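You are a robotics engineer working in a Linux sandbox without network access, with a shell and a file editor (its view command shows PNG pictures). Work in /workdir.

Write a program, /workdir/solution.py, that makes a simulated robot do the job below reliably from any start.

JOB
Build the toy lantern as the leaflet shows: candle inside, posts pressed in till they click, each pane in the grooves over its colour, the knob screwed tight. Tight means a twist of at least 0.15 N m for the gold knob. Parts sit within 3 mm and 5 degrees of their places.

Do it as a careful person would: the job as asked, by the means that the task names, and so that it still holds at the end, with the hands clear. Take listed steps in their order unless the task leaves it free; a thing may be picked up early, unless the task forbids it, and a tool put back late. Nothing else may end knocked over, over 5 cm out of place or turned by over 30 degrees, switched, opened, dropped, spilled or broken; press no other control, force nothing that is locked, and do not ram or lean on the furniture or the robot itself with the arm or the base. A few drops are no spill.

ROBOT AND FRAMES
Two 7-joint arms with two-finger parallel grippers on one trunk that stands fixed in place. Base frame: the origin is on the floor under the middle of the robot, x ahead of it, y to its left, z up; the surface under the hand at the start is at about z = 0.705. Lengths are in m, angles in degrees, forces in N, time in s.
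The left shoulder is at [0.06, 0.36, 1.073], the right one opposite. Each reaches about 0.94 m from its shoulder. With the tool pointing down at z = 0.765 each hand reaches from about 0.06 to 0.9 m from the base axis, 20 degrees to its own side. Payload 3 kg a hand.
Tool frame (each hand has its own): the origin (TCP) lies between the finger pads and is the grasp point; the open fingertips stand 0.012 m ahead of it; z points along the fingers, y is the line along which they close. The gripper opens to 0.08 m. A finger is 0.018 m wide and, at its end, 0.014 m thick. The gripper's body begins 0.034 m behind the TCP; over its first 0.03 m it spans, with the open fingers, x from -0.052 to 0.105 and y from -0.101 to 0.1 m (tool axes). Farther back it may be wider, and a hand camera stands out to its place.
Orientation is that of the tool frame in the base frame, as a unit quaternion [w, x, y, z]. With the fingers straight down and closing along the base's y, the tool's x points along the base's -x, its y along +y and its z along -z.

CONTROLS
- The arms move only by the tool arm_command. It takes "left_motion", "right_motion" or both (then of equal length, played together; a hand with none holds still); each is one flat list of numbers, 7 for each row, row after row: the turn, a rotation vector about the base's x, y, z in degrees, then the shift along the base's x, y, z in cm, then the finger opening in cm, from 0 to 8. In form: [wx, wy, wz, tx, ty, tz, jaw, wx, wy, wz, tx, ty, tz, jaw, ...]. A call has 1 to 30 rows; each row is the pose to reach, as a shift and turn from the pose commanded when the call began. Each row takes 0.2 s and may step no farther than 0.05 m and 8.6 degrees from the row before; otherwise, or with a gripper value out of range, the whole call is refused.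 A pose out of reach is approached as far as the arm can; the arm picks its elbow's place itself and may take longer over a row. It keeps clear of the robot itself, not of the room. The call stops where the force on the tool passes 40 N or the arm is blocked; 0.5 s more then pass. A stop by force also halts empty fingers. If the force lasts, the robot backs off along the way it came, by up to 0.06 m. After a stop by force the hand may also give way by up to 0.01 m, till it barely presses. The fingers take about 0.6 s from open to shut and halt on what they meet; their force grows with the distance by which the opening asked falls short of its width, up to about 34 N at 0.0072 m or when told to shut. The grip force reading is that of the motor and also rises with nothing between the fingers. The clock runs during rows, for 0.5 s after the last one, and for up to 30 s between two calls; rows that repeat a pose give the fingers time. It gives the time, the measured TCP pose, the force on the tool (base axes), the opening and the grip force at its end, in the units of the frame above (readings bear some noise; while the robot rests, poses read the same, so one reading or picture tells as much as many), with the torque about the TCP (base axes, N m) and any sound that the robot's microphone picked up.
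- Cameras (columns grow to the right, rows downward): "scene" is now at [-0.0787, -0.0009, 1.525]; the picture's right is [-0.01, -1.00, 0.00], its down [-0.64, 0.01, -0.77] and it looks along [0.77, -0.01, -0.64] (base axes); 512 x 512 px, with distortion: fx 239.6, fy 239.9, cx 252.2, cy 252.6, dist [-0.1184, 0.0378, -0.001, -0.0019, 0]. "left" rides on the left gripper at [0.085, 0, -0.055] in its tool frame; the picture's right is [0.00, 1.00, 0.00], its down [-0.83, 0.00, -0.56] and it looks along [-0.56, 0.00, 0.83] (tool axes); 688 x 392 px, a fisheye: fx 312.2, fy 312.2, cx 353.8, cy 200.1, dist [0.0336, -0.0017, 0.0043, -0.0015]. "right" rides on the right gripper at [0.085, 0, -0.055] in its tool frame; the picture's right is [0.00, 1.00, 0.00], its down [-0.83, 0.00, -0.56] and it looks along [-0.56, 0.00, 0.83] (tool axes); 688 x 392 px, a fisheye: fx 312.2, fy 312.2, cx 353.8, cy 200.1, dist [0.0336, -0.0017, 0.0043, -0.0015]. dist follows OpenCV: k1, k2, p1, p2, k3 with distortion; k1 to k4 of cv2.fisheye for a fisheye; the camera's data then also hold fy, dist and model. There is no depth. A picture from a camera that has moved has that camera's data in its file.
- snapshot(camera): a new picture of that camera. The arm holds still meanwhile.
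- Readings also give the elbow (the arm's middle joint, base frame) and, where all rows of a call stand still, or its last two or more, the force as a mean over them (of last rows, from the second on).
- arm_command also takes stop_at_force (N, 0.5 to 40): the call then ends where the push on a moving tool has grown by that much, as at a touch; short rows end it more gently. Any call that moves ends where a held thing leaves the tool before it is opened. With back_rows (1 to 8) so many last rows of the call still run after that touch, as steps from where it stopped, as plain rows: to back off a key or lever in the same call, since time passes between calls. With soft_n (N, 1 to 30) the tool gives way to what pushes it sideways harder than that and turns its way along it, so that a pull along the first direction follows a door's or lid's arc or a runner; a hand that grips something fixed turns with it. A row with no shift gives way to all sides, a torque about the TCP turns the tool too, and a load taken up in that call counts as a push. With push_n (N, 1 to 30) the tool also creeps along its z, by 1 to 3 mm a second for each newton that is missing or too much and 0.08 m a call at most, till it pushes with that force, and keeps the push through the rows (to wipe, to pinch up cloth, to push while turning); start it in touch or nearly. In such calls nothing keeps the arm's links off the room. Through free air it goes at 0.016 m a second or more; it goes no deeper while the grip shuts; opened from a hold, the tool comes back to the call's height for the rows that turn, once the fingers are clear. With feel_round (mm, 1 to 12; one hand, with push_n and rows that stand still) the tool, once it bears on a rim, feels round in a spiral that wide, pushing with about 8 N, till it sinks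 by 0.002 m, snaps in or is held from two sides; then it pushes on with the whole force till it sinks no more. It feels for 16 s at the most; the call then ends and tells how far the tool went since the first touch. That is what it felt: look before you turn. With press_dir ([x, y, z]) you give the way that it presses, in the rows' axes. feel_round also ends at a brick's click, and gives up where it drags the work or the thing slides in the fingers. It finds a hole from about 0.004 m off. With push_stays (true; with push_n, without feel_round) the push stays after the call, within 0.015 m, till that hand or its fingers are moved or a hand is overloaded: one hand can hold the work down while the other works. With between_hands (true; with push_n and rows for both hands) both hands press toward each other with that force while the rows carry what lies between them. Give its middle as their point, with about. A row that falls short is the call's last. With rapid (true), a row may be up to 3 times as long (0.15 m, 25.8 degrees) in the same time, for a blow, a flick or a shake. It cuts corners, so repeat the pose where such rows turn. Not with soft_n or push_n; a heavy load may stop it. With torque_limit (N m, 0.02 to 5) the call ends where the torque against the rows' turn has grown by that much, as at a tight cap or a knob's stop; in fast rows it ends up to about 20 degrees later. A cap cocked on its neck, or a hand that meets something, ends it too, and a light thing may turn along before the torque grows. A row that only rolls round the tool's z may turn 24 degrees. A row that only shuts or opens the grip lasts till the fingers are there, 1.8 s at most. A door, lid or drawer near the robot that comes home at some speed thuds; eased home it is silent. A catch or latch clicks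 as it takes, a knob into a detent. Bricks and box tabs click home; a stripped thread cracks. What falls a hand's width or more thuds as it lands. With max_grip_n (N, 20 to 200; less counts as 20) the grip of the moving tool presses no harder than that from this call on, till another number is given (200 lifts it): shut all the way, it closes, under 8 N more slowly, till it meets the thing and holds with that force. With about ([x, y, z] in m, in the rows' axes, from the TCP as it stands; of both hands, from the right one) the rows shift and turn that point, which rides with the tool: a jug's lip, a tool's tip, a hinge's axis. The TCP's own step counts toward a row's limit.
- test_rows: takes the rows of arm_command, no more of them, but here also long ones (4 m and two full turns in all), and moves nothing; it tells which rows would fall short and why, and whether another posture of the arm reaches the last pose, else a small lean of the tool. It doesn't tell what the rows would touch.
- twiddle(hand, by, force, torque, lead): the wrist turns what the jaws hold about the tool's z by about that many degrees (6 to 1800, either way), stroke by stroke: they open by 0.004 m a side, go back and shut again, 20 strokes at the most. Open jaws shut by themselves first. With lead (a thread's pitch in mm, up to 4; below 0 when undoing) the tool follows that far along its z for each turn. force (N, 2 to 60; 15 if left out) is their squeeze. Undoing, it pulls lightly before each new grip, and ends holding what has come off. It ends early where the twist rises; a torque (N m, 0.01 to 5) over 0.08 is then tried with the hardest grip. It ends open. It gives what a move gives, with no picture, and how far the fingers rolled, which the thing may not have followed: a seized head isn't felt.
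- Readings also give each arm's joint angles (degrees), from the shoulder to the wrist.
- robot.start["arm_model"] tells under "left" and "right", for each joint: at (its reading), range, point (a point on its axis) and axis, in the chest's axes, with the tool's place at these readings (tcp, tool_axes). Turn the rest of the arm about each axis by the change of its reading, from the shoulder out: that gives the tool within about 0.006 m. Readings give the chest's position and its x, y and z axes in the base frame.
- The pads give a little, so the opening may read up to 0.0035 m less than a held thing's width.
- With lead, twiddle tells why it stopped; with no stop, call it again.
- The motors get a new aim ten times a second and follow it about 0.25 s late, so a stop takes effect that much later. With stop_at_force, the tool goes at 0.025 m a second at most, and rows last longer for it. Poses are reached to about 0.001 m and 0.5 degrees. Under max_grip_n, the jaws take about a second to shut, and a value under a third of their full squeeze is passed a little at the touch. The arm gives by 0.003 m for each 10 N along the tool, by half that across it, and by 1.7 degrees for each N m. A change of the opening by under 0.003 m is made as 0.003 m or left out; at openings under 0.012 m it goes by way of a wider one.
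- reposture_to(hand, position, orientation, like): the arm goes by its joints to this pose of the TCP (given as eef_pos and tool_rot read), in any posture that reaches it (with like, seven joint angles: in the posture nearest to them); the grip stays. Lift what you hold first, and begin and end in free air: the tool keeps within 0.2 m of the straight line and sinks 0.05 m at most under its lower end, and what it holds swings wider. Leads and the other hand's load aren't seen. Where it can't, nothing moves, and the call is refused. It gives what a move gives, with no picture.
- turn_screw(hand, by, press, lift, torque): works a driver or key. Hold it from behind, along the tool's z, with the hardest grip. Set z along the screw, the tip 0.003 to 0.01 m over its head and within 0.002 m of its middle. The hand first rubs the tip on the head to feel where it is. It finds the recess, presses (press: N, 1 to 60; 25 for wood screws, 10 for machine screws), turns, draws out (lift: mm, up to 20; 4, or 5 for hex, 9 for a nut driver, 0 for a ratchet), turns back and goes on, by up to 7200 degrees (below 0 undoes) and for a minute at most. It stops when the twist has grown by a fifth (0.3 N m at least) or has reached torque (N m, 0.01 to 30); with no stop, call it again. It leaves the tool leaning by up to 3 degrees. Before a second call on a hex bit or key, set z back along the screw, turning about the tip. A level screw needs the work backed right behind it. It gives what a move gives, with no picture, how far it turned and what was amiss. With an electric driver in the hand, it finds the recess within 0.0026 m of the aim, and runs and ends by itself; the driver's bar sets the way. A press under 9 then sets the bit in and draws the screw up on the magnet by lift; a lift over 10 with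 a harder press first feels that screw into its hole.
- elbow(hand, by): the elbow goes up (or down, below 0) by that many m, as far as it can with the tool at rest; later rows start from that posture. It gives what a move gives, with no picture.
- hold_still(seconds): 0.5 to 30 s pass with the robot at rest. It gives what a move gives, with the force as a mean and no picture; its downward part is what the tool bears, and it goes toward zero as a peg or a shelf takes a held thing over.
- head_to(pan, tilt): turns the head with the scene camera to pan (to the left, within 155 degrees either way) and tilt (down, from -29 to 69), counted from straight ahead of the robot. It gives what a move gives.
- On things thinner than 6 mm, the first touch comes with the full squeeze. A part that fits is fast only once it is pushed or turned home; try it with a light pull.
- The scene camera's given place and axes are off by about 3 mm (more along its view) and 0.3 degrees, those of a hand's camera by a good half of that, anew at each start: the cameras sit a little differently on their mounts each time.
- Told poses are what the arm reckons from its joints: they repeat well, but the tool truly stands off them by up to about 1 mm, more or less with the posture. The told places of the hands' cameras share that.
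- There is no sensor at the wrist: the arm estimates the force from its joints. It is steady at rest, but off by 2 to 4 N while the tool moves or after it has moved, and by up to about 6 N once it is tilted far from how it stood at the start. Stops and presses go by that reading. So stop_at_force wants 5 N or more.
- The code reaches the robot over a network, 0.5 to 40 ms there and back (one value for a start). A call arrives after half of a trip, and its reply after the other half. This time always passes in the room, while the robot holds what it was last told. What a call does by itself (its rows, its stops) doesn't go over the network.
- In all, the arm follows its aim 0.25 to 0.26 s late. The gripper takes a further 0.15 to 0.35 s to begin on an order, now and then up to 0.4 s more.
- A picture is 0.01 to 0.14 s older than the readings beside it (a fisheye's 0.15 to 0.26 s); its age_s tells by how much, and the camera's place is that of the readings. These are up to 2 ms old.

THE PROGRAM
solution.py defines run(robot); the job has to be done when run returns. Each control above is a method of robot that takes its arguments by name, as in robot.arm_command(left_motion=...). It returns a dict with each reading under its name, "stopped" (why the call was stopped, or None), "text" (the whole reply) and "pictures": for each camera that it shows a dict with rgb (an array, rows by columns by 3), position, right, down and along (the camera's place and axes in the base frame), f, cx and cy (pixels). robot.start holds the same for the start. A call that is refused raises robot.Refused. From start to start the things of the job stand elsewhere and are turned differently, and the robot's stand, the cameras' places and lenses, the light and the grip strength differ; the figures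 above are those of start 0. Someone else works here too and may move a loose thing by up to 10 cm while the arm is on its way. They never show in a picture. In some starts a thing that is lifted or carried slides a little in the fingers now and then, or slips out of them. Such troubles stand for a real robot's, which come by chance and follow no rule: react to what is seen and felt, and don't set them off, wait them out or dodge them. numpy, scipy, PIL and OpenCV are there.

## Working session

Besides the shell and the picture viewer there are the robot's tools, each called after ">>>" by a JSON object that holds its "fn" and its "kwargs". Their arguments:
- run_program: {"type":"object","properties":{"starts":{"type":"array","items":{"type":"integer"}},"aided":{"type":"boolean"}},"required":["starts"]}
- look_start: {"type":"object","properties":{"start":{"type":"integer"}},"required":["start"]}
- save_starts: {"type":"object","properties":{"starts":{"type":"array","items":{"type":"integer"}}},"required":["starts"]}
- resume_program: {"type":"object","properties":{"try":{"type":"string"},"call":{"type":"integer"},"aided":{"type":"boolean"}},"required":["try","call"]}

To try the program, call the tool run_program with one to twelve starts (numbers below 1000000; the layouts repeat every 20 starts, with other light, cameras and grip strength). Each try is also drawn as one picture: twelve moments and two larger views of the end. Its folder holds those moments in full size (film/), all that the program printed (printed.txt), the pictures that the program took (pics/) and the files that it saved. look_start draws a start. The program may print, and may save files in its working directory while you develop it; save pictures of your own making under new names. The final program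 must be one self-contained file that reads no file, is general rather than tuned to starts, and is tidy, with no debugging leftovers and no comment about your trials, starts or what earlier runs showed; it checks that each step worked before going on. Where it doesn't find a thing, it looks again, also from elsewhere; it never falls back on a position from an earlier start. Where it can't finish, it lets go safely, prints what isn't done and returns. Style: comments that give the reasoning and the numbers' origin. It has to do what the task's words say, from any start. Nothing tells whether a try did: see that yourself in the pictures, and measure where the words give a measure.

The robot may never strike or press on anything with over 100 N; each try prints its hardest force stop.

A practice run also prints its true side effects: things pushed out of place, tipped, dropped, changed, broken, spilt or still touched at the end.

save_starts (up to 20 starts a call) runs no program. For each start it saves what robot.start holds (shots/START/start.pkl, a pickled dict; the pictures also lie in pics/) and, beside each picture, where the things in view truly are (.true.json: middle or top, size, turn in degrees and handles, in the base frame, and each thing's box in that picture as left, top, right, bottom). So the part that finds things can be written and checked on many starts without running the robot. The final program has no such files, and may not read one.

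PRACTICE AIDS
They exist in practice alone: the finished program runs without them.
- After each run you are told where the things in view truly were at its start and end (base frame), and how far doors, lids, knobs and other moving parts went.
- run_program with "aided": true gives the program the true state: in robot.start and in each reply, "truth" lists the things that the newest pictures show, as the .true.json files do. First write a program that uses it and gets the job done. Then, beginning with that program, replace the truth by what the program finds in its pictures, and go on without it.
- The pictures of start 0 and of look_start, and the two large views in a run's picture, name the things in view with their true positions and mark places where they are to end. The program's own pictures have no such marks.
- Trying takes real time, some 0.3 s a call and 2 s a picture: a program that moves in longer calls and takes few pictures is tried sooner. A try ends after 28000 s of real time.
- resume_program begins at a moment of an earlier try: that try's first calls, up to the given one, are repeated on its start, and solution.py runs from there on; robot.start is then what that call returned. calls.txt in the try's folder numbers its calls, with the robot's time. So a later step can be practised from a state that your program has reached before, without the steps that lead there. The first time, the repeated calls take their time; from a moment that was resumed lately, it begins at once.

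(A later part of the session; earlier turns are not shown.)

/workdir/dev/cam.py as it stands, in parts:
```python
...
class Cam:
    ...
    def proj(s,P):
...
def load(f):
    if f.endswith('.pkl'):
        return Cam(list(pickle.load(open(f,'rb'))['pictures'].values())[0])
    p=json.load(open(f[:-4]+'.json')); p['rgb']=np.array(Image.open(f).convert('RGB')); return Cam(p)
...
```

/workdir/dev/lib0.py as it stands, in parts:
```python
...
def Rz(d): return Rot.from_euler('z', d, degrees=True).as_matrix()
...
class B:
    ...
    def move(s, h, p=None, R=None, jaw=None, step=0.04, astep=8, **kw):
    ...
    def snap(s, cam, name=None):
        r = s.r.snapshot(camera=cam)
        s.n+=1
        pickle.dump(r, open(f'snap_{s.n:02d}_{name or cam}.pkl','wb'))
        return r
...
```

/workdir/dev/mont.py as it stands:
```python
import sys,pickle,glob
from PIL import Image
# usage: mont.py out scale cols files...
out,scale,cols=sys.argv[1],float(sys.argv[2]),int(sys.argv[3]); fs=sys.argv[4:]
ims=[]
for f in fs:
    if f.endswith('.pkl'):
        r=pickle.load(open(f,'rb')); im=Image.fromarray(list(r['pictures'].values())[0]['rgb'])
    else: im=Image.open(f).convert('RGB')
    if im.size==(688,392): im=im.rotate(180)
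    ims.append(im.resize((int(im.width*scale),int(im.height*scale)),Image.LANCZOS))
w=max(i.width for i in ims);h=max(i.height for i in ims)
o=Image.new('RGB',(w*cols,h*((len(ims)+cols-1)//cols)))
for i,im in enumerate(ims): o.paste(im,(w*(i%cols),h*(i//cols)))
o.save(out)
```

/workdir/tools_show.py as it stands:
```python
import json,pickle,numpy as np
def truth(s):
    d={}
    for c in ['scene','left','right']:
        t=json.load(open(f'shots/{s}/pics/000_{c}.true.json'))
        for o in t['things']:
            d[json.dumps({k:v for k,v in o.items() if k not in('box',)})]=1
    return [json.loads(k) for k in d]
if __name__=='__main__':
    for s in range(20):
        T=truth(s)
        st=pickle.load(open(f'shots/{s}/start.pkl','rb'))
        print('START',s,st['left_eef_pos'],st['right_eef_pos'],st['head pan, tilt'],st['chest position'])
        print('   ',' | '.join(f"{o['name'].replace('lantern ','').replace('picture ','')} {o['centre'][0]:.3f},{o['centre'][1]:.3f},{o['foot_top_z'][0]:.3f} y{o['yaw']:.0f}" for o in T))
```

```bash
cd /workdir; ls runs; grep step runs/004*/printed.txt;  grep -v step runs/004*/printed.txt | head -24
```

```text
002_start2
003_start2
004_start2
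004_start5
runs/004_start2/printed.txt:step [0 0 0] err [ 0.  -0.1 -0.3] rot [0. 0. 0.] F [-1.0, 0.5, -1.3] [0.01, -0.15, 0.02]
runs/004_start2/printed.txt:step [0.3 0.  0. ] err [-0.3 -0.1 -0.2] rot [0. 0. 0.] F [-1.1, 0.6, -1.3] [0.0, -0.16, 0.02]
runs/004_start2/printed.txt:step [0.3 0.  0. ] err [ 0.5  0.  -0.4] rot [0. 0. 0.] F [-0.4, 0.5, -0.5] [-0.01, -0.07, 0.01]
runs/004_start2/printed.txt:step [0.3 0.  0. ] err [ 0.2 -0.1 -0.3] rot [0. 0. 0.] F [-0.6, 0.3, -0.4] [0.01, -0.08, 0.01]
runs/004_start2/printed.txt:step [1. 0. 0.] err [ 0.   0.  -0.5] rot [0. 0. 0.] F [-1.3, 0.5, 0.1] [-0.02, -0.17, 0.01]
runs/004_start2/printed.txt:step [-0.5  0.   0. ] err [ 0.5 -0.1 -0.4] rot [0. 0. 0.] F [-1.3, 0.9, 0.1] [-0.06, -0.18, 0.01]
runs/004_start2/printed.txt:step [-0.5  0.   0. ] err [ 0.1  0.  -0.1] rot [0. 0. 0.] F [-0.9, 1.0, -1.4] [-0.05, -0.13, -0.01]
runs/004_start2/printed.txt:step [-0.5  0.   0. ] err [ 0.6  0.  -0.2] rot [0. 0. 0.] F [-1.2, 0.8, -1.1] [-0.02, -0.15, 0.0]
runs/004_start2/printed.txt:step [0.  0.5 0. ] err [ 0.6 -0.5 -0.2] rot [0. 0. 0.] F [-0.9, 0.9, -1.3] [-0.03, -0.12, -0.01]
runs/004_start2/printed.txt:step [0.  0.5 0. ] err [ 0.1  0.1 -0.1] rot [0. 0. 0.] F [-1.0, 0.8, -1.0] [-0.02, -0.14, 0.02]
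runs/004_start2/printed.txt:step [ 0.  -0.5  0. ] err [-0.2 -0.1 -0.3] rot [0. 0. 0.] F [-0.9, 1.3, -0.9] [-0.07, -0.12, 0.02]
runs/004_start2/printed.txt:step [ 0.  -0.5  0. ] err [ 0.3  0.1 -0.5] rot [0. 0. 0.] F [-1.1, 0.6, -0.6] [0.0, -0.1, 0.01]
runs/004_start2/printed.txt:step [ 0. -2.  0.] err [-0.2 -0.  -0.4] rot [0. 0. 0.] F [-0.8, 0.5, -0.4] [0.02, -0.05, -0.02]
runs/004_start2/printed.txt:step [ 0.  0. -2.] err [-0.3 -0.  -0.5] rot [0. 0. 0.] F [-0.8, 0.9, 0.7] [-0.04, -0.08, 0.05]
runs/004_start2/printed.txt:step [ 0.  0. -5.] err [-0.1 -0.2 -0.1] rot [0. 0. 0.] F [-0.7, 0.7, 1.9] [-0.07, -0.04, 0.08]
runs/004_start2/printed.txt:step [  0.   0. -20.] err [ 0.5 -0.4 -0.5] rot [0. 0. 0.] F [-1.3, 0.5, 0.6] [0.0, -0.06, 0.03]
runs/004_start2/printed.txt:step [0 0 0] err [ 0.5 -0.2 -0.7] rot [0. 0. 0.] F [-1.2, 1.0, 0.7] [-0.05, -0.07, 0.04]
runs/004_start2/printed.txt:step [ 0.  0. 27.] err [ 0.5  0.1 -0.5] rot [0. 0. 0.] F [-0.8, 1.1, -1.6] [-0.14, 0.0, -0.02]
runs/004_start2/printed.txt:step [20.  0.  0.] err [-0.3 -0.   0.1] rot [0.   0.11 0.  ] F [-3.1, 0.8, -1.4] [-0.11, -0.28, 0.02]
runs/004_start2/printed.txt:step [-20.   0.   0.] err [ 0.9  0.1 -0.6] rot [0. 0. 0.] F [1.1, 0.2, -0.2] [0.23, 0.15, 0.03]
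runs/004_start2/printed.txt:step [ 0. 20.  0.] err [ 0.1 -0.2 -0.1] rot [-0.11  0.    0.  ] F [-0.1, -0.6, -1.6] [0.15, 0.08, -0.01]
runs/004_start2/printed.txt:step [  0. -20.   0.] err [-0.1 -0.4 -0.7] rot [0. 0. 0.] F [-1.0, 2.7, -1.3] [-0.27, 0.08, -0.03]
runs/004_start5/printed.txt:step [0 0 0] err [-0.2  0.1 -0.4] rot [ 0.    0.   -0.11] F [0.7, 0.1, -1.1] [0.13, 0.02, 0.03]
runs/004_start5/printed.txt:step [0.3 0.  0. ] err [-0.5  0.2 -0.4] rot [ 0.    0.   -0.11] F [0.7, 0.1, -1.1] [0.11, 0.02, 0.03]
runs/004_start5/printed.txt:step [0.3 0.  0. ] err [ 0.4  0.1 -0.5] rot [ 0.    0.   -0.11] F [1.0, -0.7, -0.9] [0.15, 0.06, 0.04]
runs/004_start5/printed.txt:step [0.3 0.  0. ] err [ 0.1  0.1 -0.5] rot [ 0.    0.   -0.11] F [1.1, -0.6, -0.8] [0.12, 0.07, 0.03]
runs/004_start5/printed.txt:step [1. 0. 0.] err [ 0.2 -0.1 -0.4] rot [ 0.    0.   -0.11] F [-0.1, -0.6, -0.9] [0.08, -0.04, -0.03]
runs/004_start5/printed.txt:step [-0.5  0.   0. ] err [ 0.7 -0.2 -0.3] rot [ 0.    0.   -0.11] F [0.1, -0.6, -0.8] [0.08, -0.02, -0.02]
runs/004_start5/printed.txt:step [-0.5  0.   0. ] err [ 0.  -0.2 -0.1] rot [ 0.    0.   -0.11] F [0.3, -0.4, -0.7] [0.15, -0.03, -0.02]
runs/004_start5/printed.txt:step [-0.5  0.   0. ] err [ 0.5 -0.1 -0.2] rot [ 0.    0.   -0.11] F [0.2, -0.4, -1.0] [0.16, -0.03, 0.0]
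runs/004_start5/printed.txt:step [0.  0.5 0. ] err [-0.1  0.  -0.3] rot [ 0.    0.   -0.11] F [0.3, -0.3, -0.3] [0.14, -0.09, -0.04]
runs/004_start5/printed.txt:step [0.  0.5 0. ] err [-0.2 -0.7 -0.5] rot [ 0.    0.   -0.11] F [-0.4, -0.4, -0.3] [0.16, -0.14, -0.07]
runs/004_start5/printed.txt:step [ 0.  -0.5  0. ] err [-0.1 -0.2 -0.5] rot [ 0.    0.   -0.11] F [-0.3, -0.4, -0.2] [0.16, -0.13, -0.05]
runs/004_start5/printed.txt:step [ 0.  -0.5  0. ] err [-0.1  0.3 -0.5] rot [ 0.    0.   -0.11] F [-0.1, -0.4, -0.2] [0.16, -0.11, -0.06]
runs/004_start5/printed.txt:step [ 0. -2.  0.] err [-0.6  0.7 -0.4] rot [ 0.    0.   -0.11] F [1.2, 0.3, -0.5] [0.14, 0.14, -0.02]
runs/004_start5/printed.txt:step [ 0.  0. -2.] err [-0.4  0.4 -0.9] rot [ 0.    0.   -0.11] F [1.1, -0.6, -0.7] [0.25, 0.13, 0.09]
runs/004_start5/printed.txt:step [ 0.  0. -5.] err [-0.3  0.6 -0.9] rot [ 0.    0.   -0.11] F [0.0, -1.0, -0.1] [0.2, -0.04, 0.16]
runs/004_start5/printed.txt:step [  0.   0. -20.] err [-0.3 -0.  -0.4] rot [ 0.    0.   -0.11] F [0.5, -1.1, -0.7] [0.19, 0.14, 0.06]
runs/004_start5/printed.txt:step [0 0 0] err [-0.4 -0.2 -0.6] rot [ 0.    0.   -0.11] F [0.6, -0.1, -0.8] [0.11, 0.16, 0.06]
runs/004_start5/printed.txt:step [ 0.  0. 27.] err [-0.5 -0.  -0.5] rot [ 0.    0.   -0.11] F [-0.2, -0.6, -1.6] [0.1, 0.08, -0.16]
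runs/004_start5/printed.txt:step [20.  0.  0.] err [ 0.1  0.7 -0.7] rot [ 0.    0.11 -0.11] F [0.4, -0.3, -0.3] [-0.11, 0.04, 0.07]
runs/004_start5/printed.txt:step [-20.   0.   0.] err [-0.2  0.4 -0.5] rot [ 0.    0.   -0.11] F [1.2, -0.6, -0.7] [0.1, 0.02, 0.01]
runs/004_start5/printed.txt:step [ 0. 20.  0.] err [-0.1  0.4 -1. ] rot [-0.11  0.   -0.11] F [-0.1, -1.6, -1.6] [0.12, -0.18, -0.05]
runs/004_start5/printed.txt:step [  0. -20.   0.] err [ 0.  -0.  -0.6] rot [ 0.11  0.11 -0.11] F [1.4, -0.1, -1.2] [0.0, 0.31, -0.01]
runs/004_start2/printed.txt:right to [ 0.45 -0.45  1.05] got [0.4498, -0.4496, 1.0492] F [-0.3, 2.0, -0.9] w 0.0799 None []
runs/004_start2/printed.txt:left to [ 0.573 -0.07   1.   ] got [0.5728, -0.0706, 0.9998] F [0.2, 0.7, -0.4] w 0.0799 None []
runs/004_start2/printed.txt:left to [ 0.573 -0.07   0.88 ] got [0.5728, -0.0694, 0.8808] F [-1.3, -0.2, -1.0] w 0.0799 None []
runs/004_start2/printed.txt:left to [ 0.573 -0.07   0.87 ] got [0.5739, -0.0696, 0.8705] F [-1.2, 0.3, -0.5] w 0.0799 None []
runs/004_start2/printed.txt:[31.8, 35.2, 9.1, 99.1, -7.2, 46.2, 44.3]
runs/004_start2/printed.txt:left to [ 0.573 -0.07   0.87 ] got [0.5725, -0.0692, 0.8693] F [-1.2, 0.8, -0.2] w 0.0799 None []
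runs/004_start2/printed.txt:[39.3, 34.6, 0.7, 100.0, -0.6, 44.9, 85.6]
runs/004_start2/printed.txt:left to [ 0.573 -0.07   0.87 ] got [0.5729, -0.0709, 0.8704] F [-0.4, 0.3, -0.7] w 0.0799 None []
runs/004_start2/printed.txt:[59.0, 37.3, -21.7, 98.3, 17.7, 48.2, 118.9]
runs/004_start2/printed.txt:left to [ 0.573 -0.07   0.87 ] got [0.5731, -0.0695, 0.8708] F [0.2, 0.1, -0.9] w 0.0799 None []
runs/004_start2/printed.txt:[44.0, 34.9, -4.6, 99.3, 4.1, 46.1, 37.2]
runs/004_start2/printed.txt:left to [ 0.573 -0.07   0.87 ] got [0.5734, -0.0702, 0.8695] F [-1.3, 0.1, -0.3] w 0.0799 None []
runs/004_start2/printed.txt:[36.7, 35.1, 3.7, 98.9, -3.1, 46.2, -3.1]
runs/004_start2/printed.txt:left to [ 0.573 -0.07   0.87 ] got [0.5728, -0.0708, 0.8692] F [-0.6, 0.7, 0.4] w 0.0799 None []
runs/004_start2/printed.txt:[30.7, 35.5, 10.5, 99.1, -8.3, 46.1, -44.5]
runs/004_start2/printed.txt:left to [ 0.603 -0.03   0.87 ] got [0.6026, -0.0299, 0.8708] F [-0.4, -0.4, -0.7] w 0.0799 None []
runs/004_start2/printed.txt:[40.9, 34.8, -5.8, 99.5, 4.4, 46.0, 33.0]
runs/004_start2/printed.txt:left to [ 0.543 -0.11   0.87 ] got [0.5431, -0.1095, 0.8697] F [-0.2, 1.0, 0.0] w 0.0799 None []
runs/004_start2/printed.txt:[48.0, 35.7, -4.2, 98.0, 3.0, 46.6, 42.2]
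runs/004_start2/printed.txt:left to [ 0.573 -0.07   0.83 ] got [0.5734, -0.07, 0.8298] F [-0.6, -0.9, -0.2] w 0.0799 None []
runs/004_start2/printed.txt:[43.7, 39.1, -4.2, 98.9, 4.3, 42.2, 37.4]
runs/004_start2/printed.txt:left to [ 0.573 -0.07   0.95 ] got [0.5729, -0.0702, 0.951] F [-0.7, 0.9, 0.0] w 0.0799 None []
runs/004_start2/printed.txt:[44.1, 27.9, -4.6, 97.7, 2.4, 54.4, 38.3]
runs/004_start2/printed.txt:left to [0.45 0.45 1.05] got [0.4497, 0.4502, 1.049] F [-0.6, 0.4, -0.4] w 0.0799 None []
```

```bash
cd /workdir
cat > dev/t2.py <<'E'
import sys; sys.path.insert(0,'dev'); sys.path.insert(0,'.')
from cam import *
from tools_show import truth
import collections
S=collections.defaultdict(list)
def ax(y): y=np.radians(y); return np.array([np.cos(y),np.sin(y),0]),np.array([-np.sin(y),np.cos(y),0])
tiles=[]
for s in range(20):
    st=pickle.load(open(f'shots/{s}/start.pkl','rb')); T=truth(s)
    for cn in ['left','right']:
        c=Cam(st['pictures'][cn]); im=cv2.GaussianBlur(c.rgb.astype(np.float32),(0,0),1)
        def at(P):
            u,v=c.proj(P)
            if 5<u<683 and 5<v<270 and np.hypot(u-353,v-200)<330: return im[int(round(v)),int(round(u))]
        grey=np.median(np.concatenate([im[378:390,30:70].reshape(-1,3),im[378:390,630:660].reshape(-1,3)]),0)
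        med=np.median(im[20:270,100:600].reshape(-1,3),0)
        S['grey'].append((grey,grey,med)); S['med'].append((med,grey,med))
        for o in T:
            C=np.array(o['centre']); A,B=ax(o['yaw']); Z=np.array([0,0,1.])
            pts={'lantern base':[('b_red',C+B*.042+Z*.009),('b_yel',C+A*.042+Z*.009),('b_wood',C+Z*.009)],'toy candle':[('candle',C-Z*.005),('flame',C+Z*.014)],'gold knob':[('knob',C)],'green lantern bead':[('bead',C+.008*np.array([0,1,0]))],'lantern post':[('post',C)],'round lantern roof':[('rroof',C+np.array([-.02,0,-.004]))],'square lantern roof':[('sroof',C+B*.04-Z*.03)],'tray of lantern posts':[('tray',C-Z*.005)]}.get(o['name'],[])
            for n,P in pts:
                v=at(P)
                if v is not None: S[n].append((v,grey,med))
for n,L in S.items():
    V=np.array([l[0] for l in L])+2; G=np.array([l[1] for l in L])+2; M=np.array([l[2] for l in L])+2
    def f(X): return ' '.join(f'{k}[{np.percentile(x,4):5.2f} {np.median(x):5.2f} {np.percentile(x,96):5.2f}]' for k,x in [('r/g',np.log(X[:,0]/X[:,1])),('g/b',np.log(X[:,1]/X[:,2])),('max',np.log(X.max(1)))])
    print(f'{n:7s}{len(L):3d}',f(V),'| grey',f(V/G),'| med',f(V/M))
E
python3 dev/t2.py
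```

```text
grey    40 r/g[-0.02  0.01  0.07] g/b[ 0.04  0.08  0.13] max[ 4.45  4.65  4.82] | grey r/g[ 0.00  0.00  0.00] g/b[ 0.00  0.00  0.00] max[ 0.00  0.00  0.00] | med r/g[-0.22 -0.13 -0.10] g/b[-0.40 -0.38 -0.35] max[ 0.52  0.63  0.79]
med     40 r/g[ 0.10  0.16  0.27] g/b[ 0.42  0.45  0.51] max[ 4.31  4.52  4.73] | grey r/g[ 0.10  0.13  0.22] g/b[ 0.35  0.38  0.40] max[-0.23 -0.11 -0.01] | med r/g[ 0.00  0.00  0.00] g/b[ 0.00  0.00  0.00] max[ 0.00  0.00  0.00]
b_red   37 r/g[ 0.89  1.22  1.39] g/b[ 0.11  0.27  0.42] max[ 4.42  4.57  4.78] | grey r/g[ 0.85  1.18  1.33] g/b[ 0.03  0.20  0.32] max[-0.20 -0.07  0.14] | med r/g[ 0.74  1.05  1.15] g/b[-0.35 -0.17 -0.06] max[-0.08  0.08  0.23]
b_yel   37 r/g[ 0.14  0.18  0.23] g/b[ 0.94  1.32  1.53] max[ 4.55  4.71  4.91] | grey r/g[ 0.15  0.17  0.19] g/b[ 0.84  1.25  1.46] max[-0.05  0.08  0.28] | med r/g[-0.04  0.04  0.06] g/b[ 0.47  0.88  1.07] max[ 0.11  0.22  0.35]
b_wood  37 r/g[ 0.12  0.17  0.22] g/b[ 0.32  0.41  0.48] max[ 4.30  4.45  4.70] | grey r/g[ 0.13  0.15  0.17] g/b[ 0.26  0.33  0.37] max[-0.31 -0.17  0.04] | med r/g[-0.06  0.02  0.04] g/b[-0.11 -0.05 -0.01] max[-0.15 -0.01  0.23]
candle  21 r/g[-0.01  0.03  0.16] g/b[ 0.07  0.11  0.26] max[ 4.56  4.73  5.01] | grey r/g[-0.01  0.02  0.11] g/b[-0.00  0.02  0.16] max[-0.04  0.12  0.31] | med r/g[-0.19 -0.12 -0.00] g/b[-0.39 -0.35 -0.21] max[ 0.43  0.69  0.83]
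flame   21 r/g[ 0.14  0.30  0.41] g/b[ 0.27  0.98  1.37] max[ 4.53  4.82  5.12] | grey r/g[ 0.14  0.29  0.37] g/b[ 0.21  0.89  1.29] max[-0.06  0.17  0.49] | med r/g[-0.01  0.13  0.25] g/b[-0.18  0.50  0.92] max[ 0.10  0.28  0.54]
bead    19 r/g[-1.48 -0.92 -0.73] g/b[ 0.87  0.97  1.45] max[ 3.72  4.20  4.51] | grey r/g[-1.49 -0.98 -0.75] g/b[ 0.79  0.86  1.39] max[-0.94 -0.37 -0.14] | med r/g[-1.64 -1.12 -0.86] g/b[ 0.42  0.51  1.03] max[-0.71 -0.15  0.08]
rroof   23 r/g[ 0.47  0.87  1.07] g/b[ 0.03  0.13  0.30] max[ 4.73  4.84  5.01] | grey r/g[ 0.43  0.87  1.03] g/b[-0.03  0.06  0.16] max[ 0.02  0.18  0.38] | med r/g[ 0.30  0.71  0.86] g/b[-0.42 -0.33 -0.20] max[ 0.22  0.27  0.59]
post   127 r/g[ 0.05  0.14  0.30] g/b[ 0.12  0.31  0.53] max[ 2.40  2.96  3.66] | grey r/g[ 0.03  0.13  0.21] g/b[ 0.05  0.23  0.42] max[-2.26 -1.67 -0.98] | med r/g[-0.14  0.00  0.09] g/b[-0.33 -0.15  0.07] max[-2.09 -1.36 -0.79]
knob    16 r/g[ 0.20  0.25  0.31] g/b[ 0.91  1.15  1.26] max[ 4.59  4.83  4.93] | grey r/g[ 0.22  0.24  0.26] g/b[ 0.86  1.06  1.20] max[-0.07  0.19  0.33] | med r/g[ 0.04  0.12  0.15] g/b[ 0.48  0.69  0.83] max[ 0.06  0.25  0.34]
tray    27 r/g[ 0.11  0.16  0.22] g/b[ 0.33  0.37  0.40] max[ 4.55  4.68  4.93] | grey r/g[ 0.13  0.14  0.16] g/b[ 0.27  0.30  0.32] max[-0.05  0.07  0.15] | med r/g[-0.08  0.02  0.05] g/b[-0.11 -0.09 -0.06] max[ 0.11  0.26  0.36]
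sroof   19 r/g[ 1.08  1.26  1.34] g/b[ 0.24  0.30  0.42] max[ 4.60  4.70  4.91] | grey r/g[ 1.06  1.24  1.28] g/b[ 0.18  0.24  0.30] max[-0.03  0.06  0.18] | med r/g[ 0.95  1.06  1.12] g/b[-0.20 -0.15 -0.09] max[ 0.09  0.15  0.25]
```

```bash
cd /workdir; mkdir -p src; cat > src/a_geom.py <<'E'
import cv2
import numpy as np
from scipy.spatial import ConvexHull
from scipy.spatial.transform import Rotation

MM = 0.001
UP = np.array([0.0, 0.0, 1.0])
DOWN = np.diag([-1.0, 1.0, -1.0])  # the tool's axes with the fingers down, closing along y
CAMERA_IN_TOOL = np.array([0.085, 0.0, -0.055])


# ---------------------------------------------------------------- poses (4 x 4 matrices)

def turn(x=0.0, y=0.0, z=0.0):
    """Rotation matrix of a rotation vector given in degrees."""
    return cv2.Rodrigues(np.radians([x, y, z]).astype(float))[0]


def turn_of(rotation):
    """Rotation vector, in degrees, of a rotation matrix."""
    return Rotation.from_matrix(rotation).as_rotvec(degrees=True)


def pose(position=(0, 0, 0), rotation=np.eye(3)):
    matrix = np.eye(4)
    matrix[:3, :3] = rotation
    matrix[:3, 3] = position
    return matrix


def nudge(six):
    """Pose of three shifts (m) and three turns (degrees)."""
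    return pose(six[:3], turn(*six[3:]))


def inverse(matrix):
    return pose(-matrix[:3, :3].T @ matrix[:3, 3], matrix[:3, :3].T)


def carry(matrix, points):
    return np.asarray(points, float) @ matrix[:3, :3].T + matrix[:3, 3]


def shifted(matrix, shift):
    """The pose moved along the base's axes."""
    return pose(matrix[:3, 3] + shift, matrix[:3, :3])


def yaw_of(matrix):
    return np.degrees(np.arctan2(matrix[1, 0], matrix[0, 0]))


def tilt_of(matrix):
    return np.degrees(np.arccos(np.clip(matrix[2, 2], -1, 1)))


def wrap(angle, period=360.0):
    return (angle + period / 2) % period - period / 2


def unit(vector):
    vector = np.asarray(vector, float)
    return vector / (np.linalg.norm(vector, axis=-1, keepdims=True) + 1e-12)


# ---------------------------------------------------------------- shapes

class Piece:
    """A convex piece of one colour, from its corner points in mm."""

    def __init__(self, colour, points):
        self.colour = colour
        self.points = np.asarray(points, float) * MM
        self.faces = np.unique(ConvexHull(self.points).equations.round(9), axis=0)

    def blocks(self, eye, points, margin, beyond):
        """Which sight lines from eye to points pass through the piece, grown by margin.

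        With beyond, a hit behind the point counts too."""
        normals = self.faces[:, :3]
        slack = margin - self.faces[:, 3] - normals @ eye
        rate = (points - eye) @ normals.T
        reach = slack / np.where(np.abs(rate) < 1e-12, 1e-12, rate)
        enter = np.where(rate < 0, reach, 0).max(axis=1)
        leave = np.where(rate >= 0, reach, np.inf).min(axis=1)
        return (enter < leave) & (beyond | (enter < 1))


def box(colour, xs, ys, zs):
    return Piece(colour, [(x, y, z) for x in xs for y in ys for z in zs])


def lathe(colour, *rings):
    """A round piece through the given (radius, height) rings."""
    angles = np.linspace(0, 2 * np.pi, 32, endpoint=False)
    return Piece(colour, [(r * np.cos(a), r * np.sin(a), z) for r, z in rings for a in angles])


def fingers(opening):
    """Both fingers and the gripper's body in the tool frame, as things that hide the view."""
    pieces = [box("hand", (-52, 45), (-101, 101), (-64, -34))]
    for side in (-1, 1):
        y = opening / MM / 2
        pieces.append(box("hand", (-10, 10), (side * (y - 1), side * (y + 15)), (-12, 12.5)))
        pieces.append(Piece("hand", [(x, side * (y + dy), z) for x in (-12, 12) for dy, z in
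                                     ((5, -8), (16, -2), (22, -36), (48, -36), (42, -20))]))
    return pieces


# ---------------------------------------------------------------- pictures

def ramp(value, low, high):
    return np.clip((value - low) / (high - low), 0, 1)


class View:
    """One picture of a hand's camera, with the lens and the camera's told place."""

    def __init__(self, picture, opening, mount):
        axes = np.array([picture["right"], picture["down"], picture["along"]], float).T
        self.told = pose(picture["position"], Rotation.from_matrix(axes).as_matrix())
        self.focal = np.array([picture["f"], picture["fy"]], float)
        self.centre = np.array([picture["cx"], picture["cy"]], float)
        self.lens = np.array(picture["dist"], float)
        self.set_mount(mount)
        self.tool = self.told @ inverse(TOLD_MOUNT)
        self.hand = [(piece, self.tool) for piece in fingers(opening)]
        # The gripper's grey body fills the two lower corners of every picture: dividing by it
        # takes out exposure and colour cast.
        rgb = picture["rgb"].astype(np.float32) + 2
        grey = np.median(np.concatenate([rgb[-14:-2, 30:70], rgb[-14:-2, -58:-28]], 1), (0, 1))
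        self.rgb = cv2.GaussianBlur(rgb / grey.astype(np.float32), (0, 0), 0.6)
        self.masks = {}

    def set_mount(self, mount):
        self.camera = self.told @ nudge(mount)
        self.eye = self.camera[:3, 3]

    def mask(self, colour):
        """How much (0 to 1) each pixel is of this colour.

        In log ratios to the gripper's grey, the wood of table and trays lies at red/green 0.15,
        green/blue 0.35; the limits run halfway between it and each paint."""
        if colour not in self.masks:
            logs = np.log(cv2.GaussianBlur(self.rgb, (0, 0), 0.7))
            rg, gb = logs[..., 0] - logs[..., 1], logs[..., 1] - logs[..., 2]
            light = logs.max(axis=2)
            lit = ramp(light, -1.7, -1.3)
            if colour == "red":
                mask = ramp(rg - 0.6 * gb, 0.12, 0.32) * lit
            elif colour == "yellow":
                mask = ramp(gb, 0.58, 0.78) * ramp(rg, -0.15, 0) * ramp(rg, 0.75, 0.55) * lit
            elif colour == "green":
                mask = ramp(rg, -0.2, -0.45) * ramp(gb, 0.15, 0.35) * lit
            elif colour == "white":
                mask = ramp(gb + rg, 0.40, 0.27) * ramp(gb, -0.3, -0.15) * ramp(light, -1, -0.7)
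            elif colour == "black":
                mask = ramp(light, -0.75, -1.15) * ramp(np.hypot(rg, gb), 1.0, 0.75)
            elif colour == "wood":
                mask = ramp(np.hypot(rg - 0.16, gb - 0.35), 0.35, 0.2) * ramp(light, -1.1, -0.7)
            else:  # a pane: red and yellow, the one printed on the other
                mask = np.maximum(self.mask("red"), ramp(gb + rg, 0.85, 1.05) * ramp(rg, -0.15, 0) * lit)
            self.masks[colour] = mask.astype(np.float32)
        return self.masks[colour]

    def project(self, points, camera=None):
        """Pixels of base-frame points (cv2.fisheye's model)."""
        camera = self.camera if camera is None else camera
        local = (np.asarray(points, float) - camera[:3, 3]) @ camera[:3, :3]
        radius = np.hypot(local[..., 0], local[..., 1]) + 1e-12
        angle = np.minimum(np.arctan2(radius, local[..., 2]), 1.5)
        bent = angle * np.polyval([*self.lens[::-1], 1], angle ** 2)
        return local[..., :2] * (bent / radius)[..., None] * self.focal + self.centre

    def within(self, pixels, border=4):
        """Which pixels lie in the picture and inside the lens's dark rim (1.08 f from the middle)."""
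        height, width = self.rgb.shape[:2]
        inside = (pixels > border).all(-1) & (pixels < np.array([width, height]) - 1 - border).all(-1)
        return inside & (np.linalg.norm((pixels - self.centre) / self.focal, axis=-1) < 1.08)

    def hidden(self, points, others, colour=None):
        """Which points are hidden by the hand or other pieces, or lie before their own colour."""
        result = np.zeros(len(points), bool)
        for piece, place in [*self.hand, *others]:
            back = inverse(place)
            same = piece.colour == colour
            result |= piece.blocks(carry(back, self.eye), carry(back, points), 0.5 * MM, same)
        return result


def sample(image, pixels):
    pixels = pixels.astype(np.float32)
    return cv2.remap(image, pixels[..., 0], pixels[..., 1], cv2.INTER_LINEAR,
                     borderMode=cv2.BORDER_REPLICATE)


# The hand cameras look 34.17 degrees (0.5617 : 0.8273) off the tool's z, toward the fingers.
TOLD_MOUNT = pose(CAMERA_IN_TOOL, turn(y=-34.17) @ turn(z=90))


# ---------------------------------------------------------------- fitting shapes to pictures

def outline(view, piece, place, spacing=3.0):
    """Points on the piece's outline (own frame), their pixels and outward directions."""
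    world = carry(place, piece.points)
    sight = unit(world - view.eye)
    ahead = unit(sight.mean(axis=0))
    across = unit(np.cross(ahead, view.camera[:3, 1]))
    flat = sight @ np.array([across, np.cross(ahead, across)]).T / np.maximum(sight @ ahead, 0.05)[:, None]
    ring = cv2.convexHull((flat * 1000).astype(np.float32), returnPoints=False)[:, 0]
    ring = np.append(ring, ring[0])
    along = np.append(0, np.cumsum(np.linalg.norm(np.diff(sight[ring], axis=0), axis=1)))
    stops = np.linspace(0, along[-1], int(np.clip(along[-1] * view.focal[0] / spacing, 12, 150)), endpoint=False)
    edge = np.searchsorted(along, stops, side="right") - 1
    share = ((stops - along[edge]) / np.diff(along)[edge])[:, None]
    start, end = piece.points[ring[edge]], piece.points[ring[edge + 1]]
    points = start + share * (end - start)
    pixels = view.project(carry(place, points))
    tangent = unit(view.project(carry(place, points + 0.01 * (end - start))) - pixels)
    normal = tangent[:, ::-1] * [1, -1]
    inward = view.project(carry(place, points + 0.01 * (piece.points.mean(axis=0) - points))) - pixels
    normal *= -np.sign((normal * inward).sum(axis=1))[:, None]
    return points, pixels, normal


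def match_edges(view, shape, place, reach, others):
    """For each visible outline point, the nearby pixel where its colour really ends."""
    found = []
    steps = np.arange(-reach - 3.5, reach + 3.6, 0.5)
    for piece in shape:
        if piece.colour is None:
            continue
        points, pixels, normal = outline(view, piece, place)
        rest = [(other, place) for other in shape if other is not piece]
        keep = view.within(pixels) & ~view.hidden(carry(place, points), [*rest, *others], piece.colour)
        if not keep.any():
            continue
        points, pixels, normal = points[keep], pixels[keep], normal[keep]
        line = pixels[:, None] + steps[:, None] * normal[:, None]
        side = (normal[:, ::-1] * [1, -1])[:, None]
        colours = sum(sample(view.rgb, line + k * side) for k in (-1, 0, 1)) / 3
        inside = sample(view.mask(piece.colour), line)
        slope = np.linalg.norm(colours[:, 2:] - colours[:, :-2], axis=2)[:, 5:-5]
        own = np.maximum(inside[:, 1:-13], inside[:, 4:-10])
        beyond = np.minimum(inside[:, 10:-4], inside[:, 13:-1])
        peak = (slope[:, 1:-1] >= slope[:, :-2]) & (slope[:, 1:-1] > slope[:, 2:])
        change = np.maximum(own - beyond, 0)
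        merit = peak * change * slope[:, 1:-1] * np.exp(-0.7 * (steps[7:-7] / reach) ** 2)
        rows, best = np.arange(len(points)), merit.argmax(axis=1)
        before, top, after = (slope[rows, best + k] for k in range(3))
        fine = np.clip(0.5 * (before - after) / np.minimum(before - 2 * top + after, -1e-9), -1, 1)
        offset = steps[7:-7][best] + 0.5 * fine
        good = (merit[rows, best] > 0) & (change[rows, best] > 0.3)
        found.append(np.column_stack([points, pixels + offset[:, None] * normal, normal, good]))
    return np.concatenate(found) if found else np.zeros((0, 8))


def misses(view, edges, place, camera=None):
    """Distances in pixels, across the outline, from the model's points to the edges found."""
    return ((view.project(carry(place, edges[:, :3]), camera) - edges[:, 3:5]) * edges[:, 5:7]).sum(axis=1)


def robust_solve(residuals, x, spread, scale):
    """Gauss-Newton with Cauchy weights; spread is each unknown's expected size (0 fixes it).

    Neighbouring edge points err together, so each counts as if it were 1 px uncertain."""
    free = np.flatnonzero(spread)
    x = x.copy()
    for _ in range(4):
        now = residuals(x)
        slopes = np.column_stack([(residuals(x + 1e-3 * spread * (np.arange(len(x)) == k)) - now) * 1e3
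                                  for k in free])
        weighted = slopes.T / (1 + (now / scale) ** 2)
        x[free] -= spread[free] * np.linalg.solve(weighted @ slopes + np.eye(len(free)),
                                                  weighted @ now + x[free] / spread[free])
    return x


def fit(shape, guess, views, spread, reaches=(12, 6, 3, 2), others=()):
    """Refine a pose on the pictures' edges. Returns it with the share of the outline that fits.

    spread: how far the guess may be off along (mm) and about (degrees) the part's own axes."""
    spread = np.array(spread, float) * [MM, MM, MM, 1, 1, 1]
    x = np.zeros(6)
    for reach in reaches:
        every = [match_edges(view, shape, guess @ nudge(x), reach, others) for view in views]
        edges = [each[each[:, 7] > 0] for each in every]
        if sum(map(len, edges)) < 8:
            return guess, 0.0

        def residuals(six):
            place = guess @ nudge(six)
            return np.concatenate([misses(view, each, place) for view, each in zip(views, edges)])

        x = robust_solve(residuals, x, spread, reach / 4)
    return guess @ nudge(x), (np.abs(residuals(x)) < 1.2).sum() / sum(map(len, every))
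E
cat > dev/vis.py <<'E'
import sys,glob,pickle,json,os
import numpy as np, cv2
from PIL import Image
G={}
src=''.join(open(f).read() for f in sorted(glob.glob('/workdir/src/*.py')))
exec(compile(src,'src_all','exec'),globals())
def loadpic(f):
    if f.endswith('.pkl'): return list(pickle.load(open(f,'rb'))['pictures'].values())[0]
    p=json.load(open(f[:-4]+'.json')); p['rgb']=np.array(Image.open(f).convert('RGB')); return p
def overlay(view,things,scale=2,crop=True,gain=130,hand=False,pad=25,edges=False,size=None):
    im=np.clip(view.rgb**0.8*gain,0,255).astype(np.uint8)
    P=[]
    for shape,place in things+([([p for p,_ in view.hand[1:]],view.tool)] if hand else []):
        for pc in shape:
            pts,px,n=outline(view,pc,place,2.0)
            hid=view.hidden(carry(place,pts),[(o,place) for o in shape if o is not pc],pc.colour) if pc.colour!='hand' else np.zeros(len(px),bool)
            P.append((px,hid))
    allp=np.concatenate([p for p,h in P])
    x0,y0,x1,y1=0,0,im.shape[1],im.shape[0]
    if crop:
        x0,y0=np.maximum(allp.min(0)-pad,0).astype(int); x1,y1=np.minimum(allp.max(0)+pad,[x1,y1]).astype(int)
    if size: scale=size/max(x1-x0,y1-y0)
    im=cv2.resize(im[y0:y1,x0:x1],None,fx=scale,fy=scale,interpolation=cv2.INTER_CUBIC)
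    for px,hid in P:
        for p,h in zip(px,hid):
            q=((p-[x0,y0]+.5)*scale-.5)
            if abs(q).max()<5000: cv2.circle(im,(int(q[0]*16),int(q[1]*16)),14 if not h else 6,(0,255,255) if not h else (0,0,255),-1,cv2.LINE_AA,4)
    return im[::-1,::-1]
def save(f,ims,cols=2):
    h=max(i.shape[0] for i in ims); w=max(i.shape[1] for i in ims)
    o=np.zeros((h*((len(ims)+cols-1)//cols),w*cols,3),np.uint8)
    for n,i in enumerate(ims): o[h*(n//cols):h*(n//cols)+i.shape[0],w*(n%cols):w*(n%cols)+i.shape[1]]=i
    Image.fromarray(o).save(f)
def p6(T): return np.round(np.r_[T[:3,3]*1000,turn_of(T[:3,:3]@turn(z=-yaw_of(T)))[:2],yaw_of(T)],2)
np.set_printoptions(suppress=True,linewidth=200)
E
cat > dev/t3.py <<'E'
import sys; sys.path.insert(0,'dev')
from vis import *
def base(w=30,a=31,b=53):
    S=[]
    for s in(-1,1):
        S.append(box('red',(-w,w),(s*a,s*b),(0,0.01))); S.append(box('yellow',(s*a,s*b),(-w,w),(0,0.01)))
    return S
BASE=base()
for st,g in [(2,pose([.573,-.07,.729],turn(z=92))),(5,pose([.568,-.129,.729],turn(z=-128)))]:
  for h in ['left','right']:
    V=[View(loadpic(f),0.08,np.zeros(6)) for f in sorted(glob.glob(f'runs/004_start{st}/snap*cal{h}.pkl'))]
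    P=[fit(BASE,g,[v],(10,10,10,2,2,5)) for v in V]
    E=[match_edges(v,BASE,p,2,()) for v,(p,s) in zip(V,P)]; E=[e[e[:,7]>0] for e in E]
    for name,idx in [('all',range(10)),('rot',[0,2,5]),('rot45',[0,1,4])]:
        def res(x): return np.concatenate([misses(V[i],E[i],g@nudge(x[:6]),V[i].told@nudge(x[6:])) for i in idx])
        x=np.zeros(12); sp=np.array([.01,.01,.001,.2,.2,5,.002,.002,.002,.2,.2,.2])
        for sc in(3,1,.5): x=robust_solve(res,x,sp,sc)
        print(st,h,name,'base',p6(g@nudge(x[:6])),'mount',np.round(x[6:]*[1000,1000,1000,1,1,1],2),'rms',np.round(np.sqrt(np.mean(res(x)**2)),2),np.round(np.mean(res(x)),2))
        if name=='all': m=x[6:]
    for v in V:
        v.set_mount(m); p,s=fit(BASE,g,[v],(10,10,10,0,0,5)); p2,s2=fit(BASE,g,[v],(10,10,10,3,3,5))
        if st==2: print('   ',p6(p),round(s,2),p6(p2),np.round(p6(v.tool@pose(rotation=DOWN)),1))
save('pics/a.png',[overlay(V[0],[(BASE,p)],hand=True,crop=False,scale=1.5)],1)
E
time python3 dev/t3.py
```

```text
2 left all base [572.31 -69.93 729.44   0.25   0.15  91.06] mount [-0.66  1.03  1.81 -0.03 -0.02  1.12] rms 0.93 0.17
2 left rot base [572.24 -70.28 729.27   0.09   0.09  92.14] mount [ 0.16  1.04  1.7  -0.15  0.01  0.  ] rms 0.62 0.14
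2 left rot45 base [572.49 -69.64 729.21  -0.08  -0.24  92.15] mount [ 0.06  0.66  1.62 -0.07  0.11  0.09] rms 0.4 0.15
    [572.47 -70.18 729.6    0.     0.    91.1 ] 0.99 [572.46 -70.21 729.63   0.21   0.03  91.15] [573.7 -70.1 870.6  -0.1  -0.1  -0. ]
    [573.12 -69.55 729.1    0.     0.    91.6 ] 0.99 [573.12 -69.56 729.1    0.02   0.03  91.61] [572.  -69.6 869.2  -0.3  -0.4  45.3]
    [572.12 -70.88 729.15   0.     0.    91.15] 0.99 [572.22 -70.93 729.29  -0.29   0.63  91.26] [572.7 -71.2 870.3   0.2   0.4  89.5]
    [571.61 -69.97 729.85   0.     0.    90.7 ] 0.99 [571.59 -70.06 729.9    0.66   0.08  90.81] [572.9 -69.7 870.7  -0.2   0.2  -0.2]
    [572.6  -70.16 729.14   0.     0.    90.78] 0.99 [572.56 -70.19 729.15   0.41  -0.3   90.86] [573.  -70.3 869.5   0.1   0.1 -45. ]
    [572.01 -70.1  728.21   0.     0.    91.11] 0.99 [571.94 -70.1  728.24   0.04  -0.39  91.17] [572.  -70.7 869.1  -0.2   0.1 -89.6]
    [571.24 -70.51 728.96   0.     0.    91.46] 0.99 [571.23 -70.52 729.04   0.16   0.11  91.47] [602.1 -30.3 870.4   0.1  -0.   -0.1]
    [572.36 -69.59 728.99   0.     0.    91.2 ] 1.0 [572.4  -69.64 728.89   0.59   0.21  91.32] [ 543.  -109.4  869.6    0.2   -0.1   -0.2]
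    [572.7  -69.28 728.8    0.     0.    91.17] 0.99 [572.69 -69.37 728.8    0.57   0.05  91.27] [573.2 -70.1 829.7  -0.2   0.1   0.1]
    [573.58 -68.01 728.38   0.     0.    90.62] 1.0 [573.57 -68.08 728.4    0.6   -0.01  90.71] [572.4 -70.7 951.1   0.1  -0.3  -0.4]
2 right all base [573.32 -70.71 730.15   0.04  -0.01  92.41] mount [-1.47 -2.76  2.08 -1.21  0.94 -0.01] rms 0.92 0.11
2 right rot base [573.48 -70.59 729.6   -0.09   0.11  91.86] mount [ 1.52  0.55  3.16 -0.2   0.12  0.06] rms 0.77 0.13
2 right rot45 base [573.02 -70.99 729.53  -0.09   0.03  91.9 ] mount [ 1.43  0.71  2.69 -0.15  0.13  0.07] rms 0.94 0.13
    [573.78 -70.53 732.26   0.     0.    92.19] 0.99 [573.98 -70.56 731.66   0.29  -0.84  92.24] [573.7 -70.1 870.9   0.2  -0.1   0.2]
    [573.09 -70.9  730.16   0.     0.    92.44] 0.99 [573.24 -70.81 729.5    0.95  -0.33  92.49] [572.9 -70.8 869.2   0.   -0.   45.1]
    [573.37 -70.78 730.19   0.     0.    92.4 ] 0.99 [573.44 -70.63 729.74   0.77   0.62  92.49] [573.1 -70.7 869.7  -0.1  -0.2  89.8]
    [573.1  -70.23 730.5    0.     0.    92.5 ] 0.99 [573.29 -70.28 729.85   0.35  -0.92  92.54] [573.8 -70.2 869.9   0.2  -0.1  -0.1]
    [573.04 -71.12 730.32   0.     0.    92.26] 0.99 [573.16 -71.29 729.48  -0.46  -1.03  92.3 ] [573.3 -70.5 869.6  -0.2  -0.1 -45. ]
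    [573.31 -70.39 730.37   0.     0.    92.21] 0.96 [573.24 -70.58 729.82  -1.09  -0.45  92.3 ] [573.7 -70.5 870.    0.2  -0.2 -90.1]
    [573.59 -70.32 729.37   0.     0.    92.48] 0.99 [573.58 -70.44 728.79   0.2   -1.21  92.57] [603.2 -30.4 869.8  -0.    0.1   0.3]
    [571.75 -71.35 731.19   0.     0.    92.36] 0.99 [572.21 -71.22 730.3    0.45  -0.81  92.4 ] [ 542.8 -110.5  870.1    0.2   -0.1    0.1]
    [573.36 -70.63 732.12   0.     0.    92.29] 0.95 [573.75 -70.74 731.38   0.64  -1.44  92.43] [573.4 -69.6 830.   -0.3  -0.2  -0.4]
    [573.93 -71.16 728.     0.     0.    92.32] 0.98 [574.03 -71.15 727.44   0.02  -0.64  92.31] [572.8 -70.4 949.7   0.1  -0.    0.1]
5 left all base [ 567.73 -128.67  729.82   -0.3    -0.4  -128.14] mount [ 3.62 -2.96 -1.05 -0.72 -0.57 -0.16] rms 0.75 0.01
5 left rot base [ 567.96 -128.43  729.42   -0.08   -0.13 -128.09] mount [ 1.32 -0.58 -0.28 -0.05  0.03  0.01] rms 0.29 0.03
5 left rot45 base [ 566.65 -129.37  728.67   -0.17   -0.14 -127.89] mount [ 0.78 -1.67 -0.35 -0.    0.   -0.01] rms 0.35 0.03
5 right all base [ 567.88 -129.88  728.77    0.14    0.16 -127.75] mount [-2.54  2.88  2.4   0.23  0.64 -0.09] rms 0.47 0.04
5 right rot base [ 567.88 -129.75  729.28    0.01   -0.04 -128.07] mount [-0.19  1.95  1.98 -0.07 -0.02  0.03] rms 0.27 0.04
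5 right rot45 base [ 568.15 -130.54  728.92   -0.03   -0.13 -127.93] mount [-0.79  1.91  2.14 -0.1   0.05 -0.01] rms 0.43 0.05
real	0m5.582s
user	0m5.442s
sys	0m0.205s
```

View /workdir/pics/a.png

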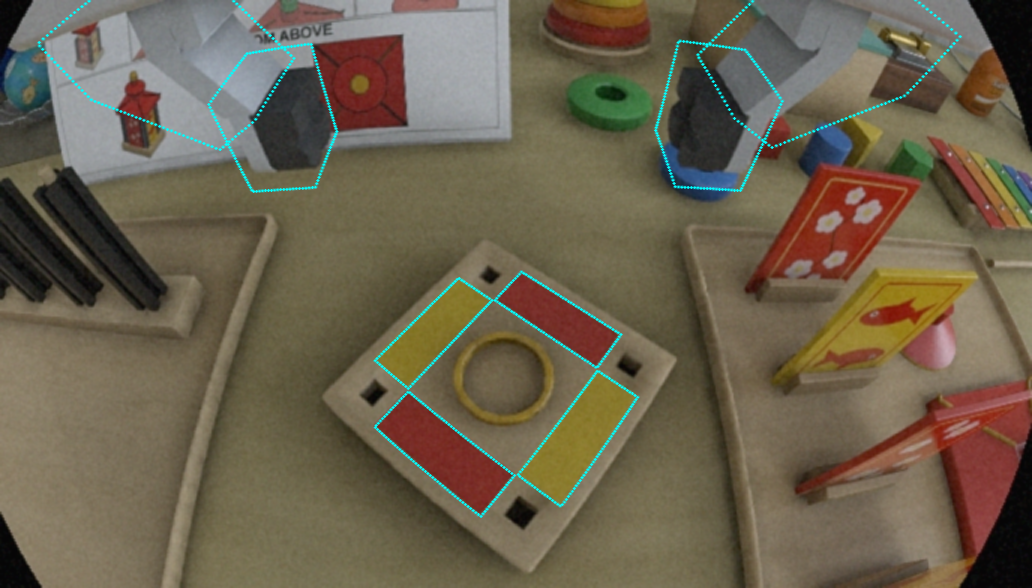

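```bash
cd /workdir; sed -i "s/^        print(h, 'to'.*/        pass/" dev/lib0.py; cat dev/lib0.py > solution.py; cat >> solution.py <<'E'
def run(robot):
    b=B(robot)
    T={o['name']:o for o in robot.start['truth']}
    c=np.array(T['lantern base']['centre'])
    b.move('right',[0.45,-0.45,1.05],DOWN)
    h='left'
    b.move(h,[c[0],c[1],1.0],DOWN)
    for h in ['left','right']:
        for yaw,dx,dy,z in [(0,0,0,0.87),(45,0,0,0.87),(90,0,0,0.87),(0,0,0,0.87),(-45,0,0,0.87),(-90,0,0,0.87),(0,0.03,0.04,0.87),(0,-0.03,-0.04,0.87),(0,0.0,0,0.83),(0,0,0,0.95)]:
            b.move(h,[c[0]+dx,c[1]+dy,z],Rz(yaw)@DOWN)
            if h=='left' and yaw!=0:
                for k in range(3):
                    r=b.snap(h,'set%d'%k); robot.hold_still(seconds=0.5)
            else: robot.hold_still(seconds=1.5)
            r=b.snap(h,'cal'+h)
        b.move(h,[0.45,0.45 if h=='left' else -0.45,1.05],DOWN)
        if h=='left': b.move('right',[c[0],c[1],1.0],DOWN)
E
```

```text
(no output)
```

>>> {"fn": "run_program", "kwargs": {"starts": [2], "aided": true}}

```text
start 2: the program ran to its end; ended at 96 s after 85 calls; force stops 0; side effects: none; picture: runs/005_start2/film.png
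truly, at the start (base frame, m): lantern base middle [0.573, -0.07, 0.72], turned 92.0 degrees; toy candle middle [0.449, -0.179, 0.729], turned 127.0 degrees; red picture pane middle [0.634, -0.308, 0.759], turned -91.0 degrees; yellow picture pane middle [0.574, -0.307, 0.759], turned -91.0 degrees; yellow picture pane middle [0.454, -0.304, 0.759], turned -91.0 degrees; red picture pane middle [0.514, -0.305, 0.759], turned -91.0 degrees; square lantern roof middle [0.484, -0.447, 0.758], turned -91.0 degrees; green lantern bead middle [0.379, 0.085, 0.713], turned -78.0 degrees; round lantern roof middle [0.623, -0.475, 0.724], turned 40.0 degrees; lantern post middle [0.61, 0.261, 0.774], turned -86.0 degrees; lantern post middle [0.613, 0.202, 0.774], turned -86.0 degrees; lantern post middle [0.617, 0.142, 0.774], turned -86.0 degrees; lantern post middle [0.621, 0.082, 0.774], turned -86.0 degrees; gold knob middle [0.539, 0.251, 0.721], turned -130.0 degrees; tray of lantern posts middle [0.555, 0.168, 0.715], turned -86.0 degrees; lantern leaflet middle [0.883, 0.089, 0.838], turned -80.0 degrees
truly, at the end (base frame, m): lantern base middle [0.573, -0.07, 0.72], turned 92.0 degrees; toy candle middle [0.449, -0.179, 0.729], turned 127.0 degrees; red picture pane middle [0.634, -0.308, 0.759], turned -91.0 degrees; yellow picture pane middle [0.574, -0.307, 0.759], turned -91.0 degrees; yellow picture pane middle [0.454, -0.304, 0.759], turned -91.0 degrees; red picture pane middle [0.514, -0.305, 0.759], turned -91.0 degrees; square lantern roof middle [0.484, -0.447, 0.758], turned -91.0 degrees; green lantern bead middle [0.379, 0.085, 0.713], turned -78.0 degrees; round lantern roof middle [0.623, -0.475, 0.724], turned 40.0 degrees; lantern post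 middle [0.61, 0.261, 0.774], turned -86.0 degrees; lantern post middle [0.613, 0.202, 0.774], turned -86.0 degrees; lantern post middle [0.617, 0.142, 0.774], turned -86.0 degrees; lantern post middle [0.621, 0.082, 0.774], turned -86.0 degrees; gold knob middle [0.539, 0.251, 0.721], turned -130.0 degrees; tray of lantern panes middle [0.541, -0.386, 0.716], turned -91.0 degrees
truly, parts that move: left birch drawer slides from 0 (shut) to 304 (open) mm: 0 at the start, 0 to 0 on the way, 0 at the end
```

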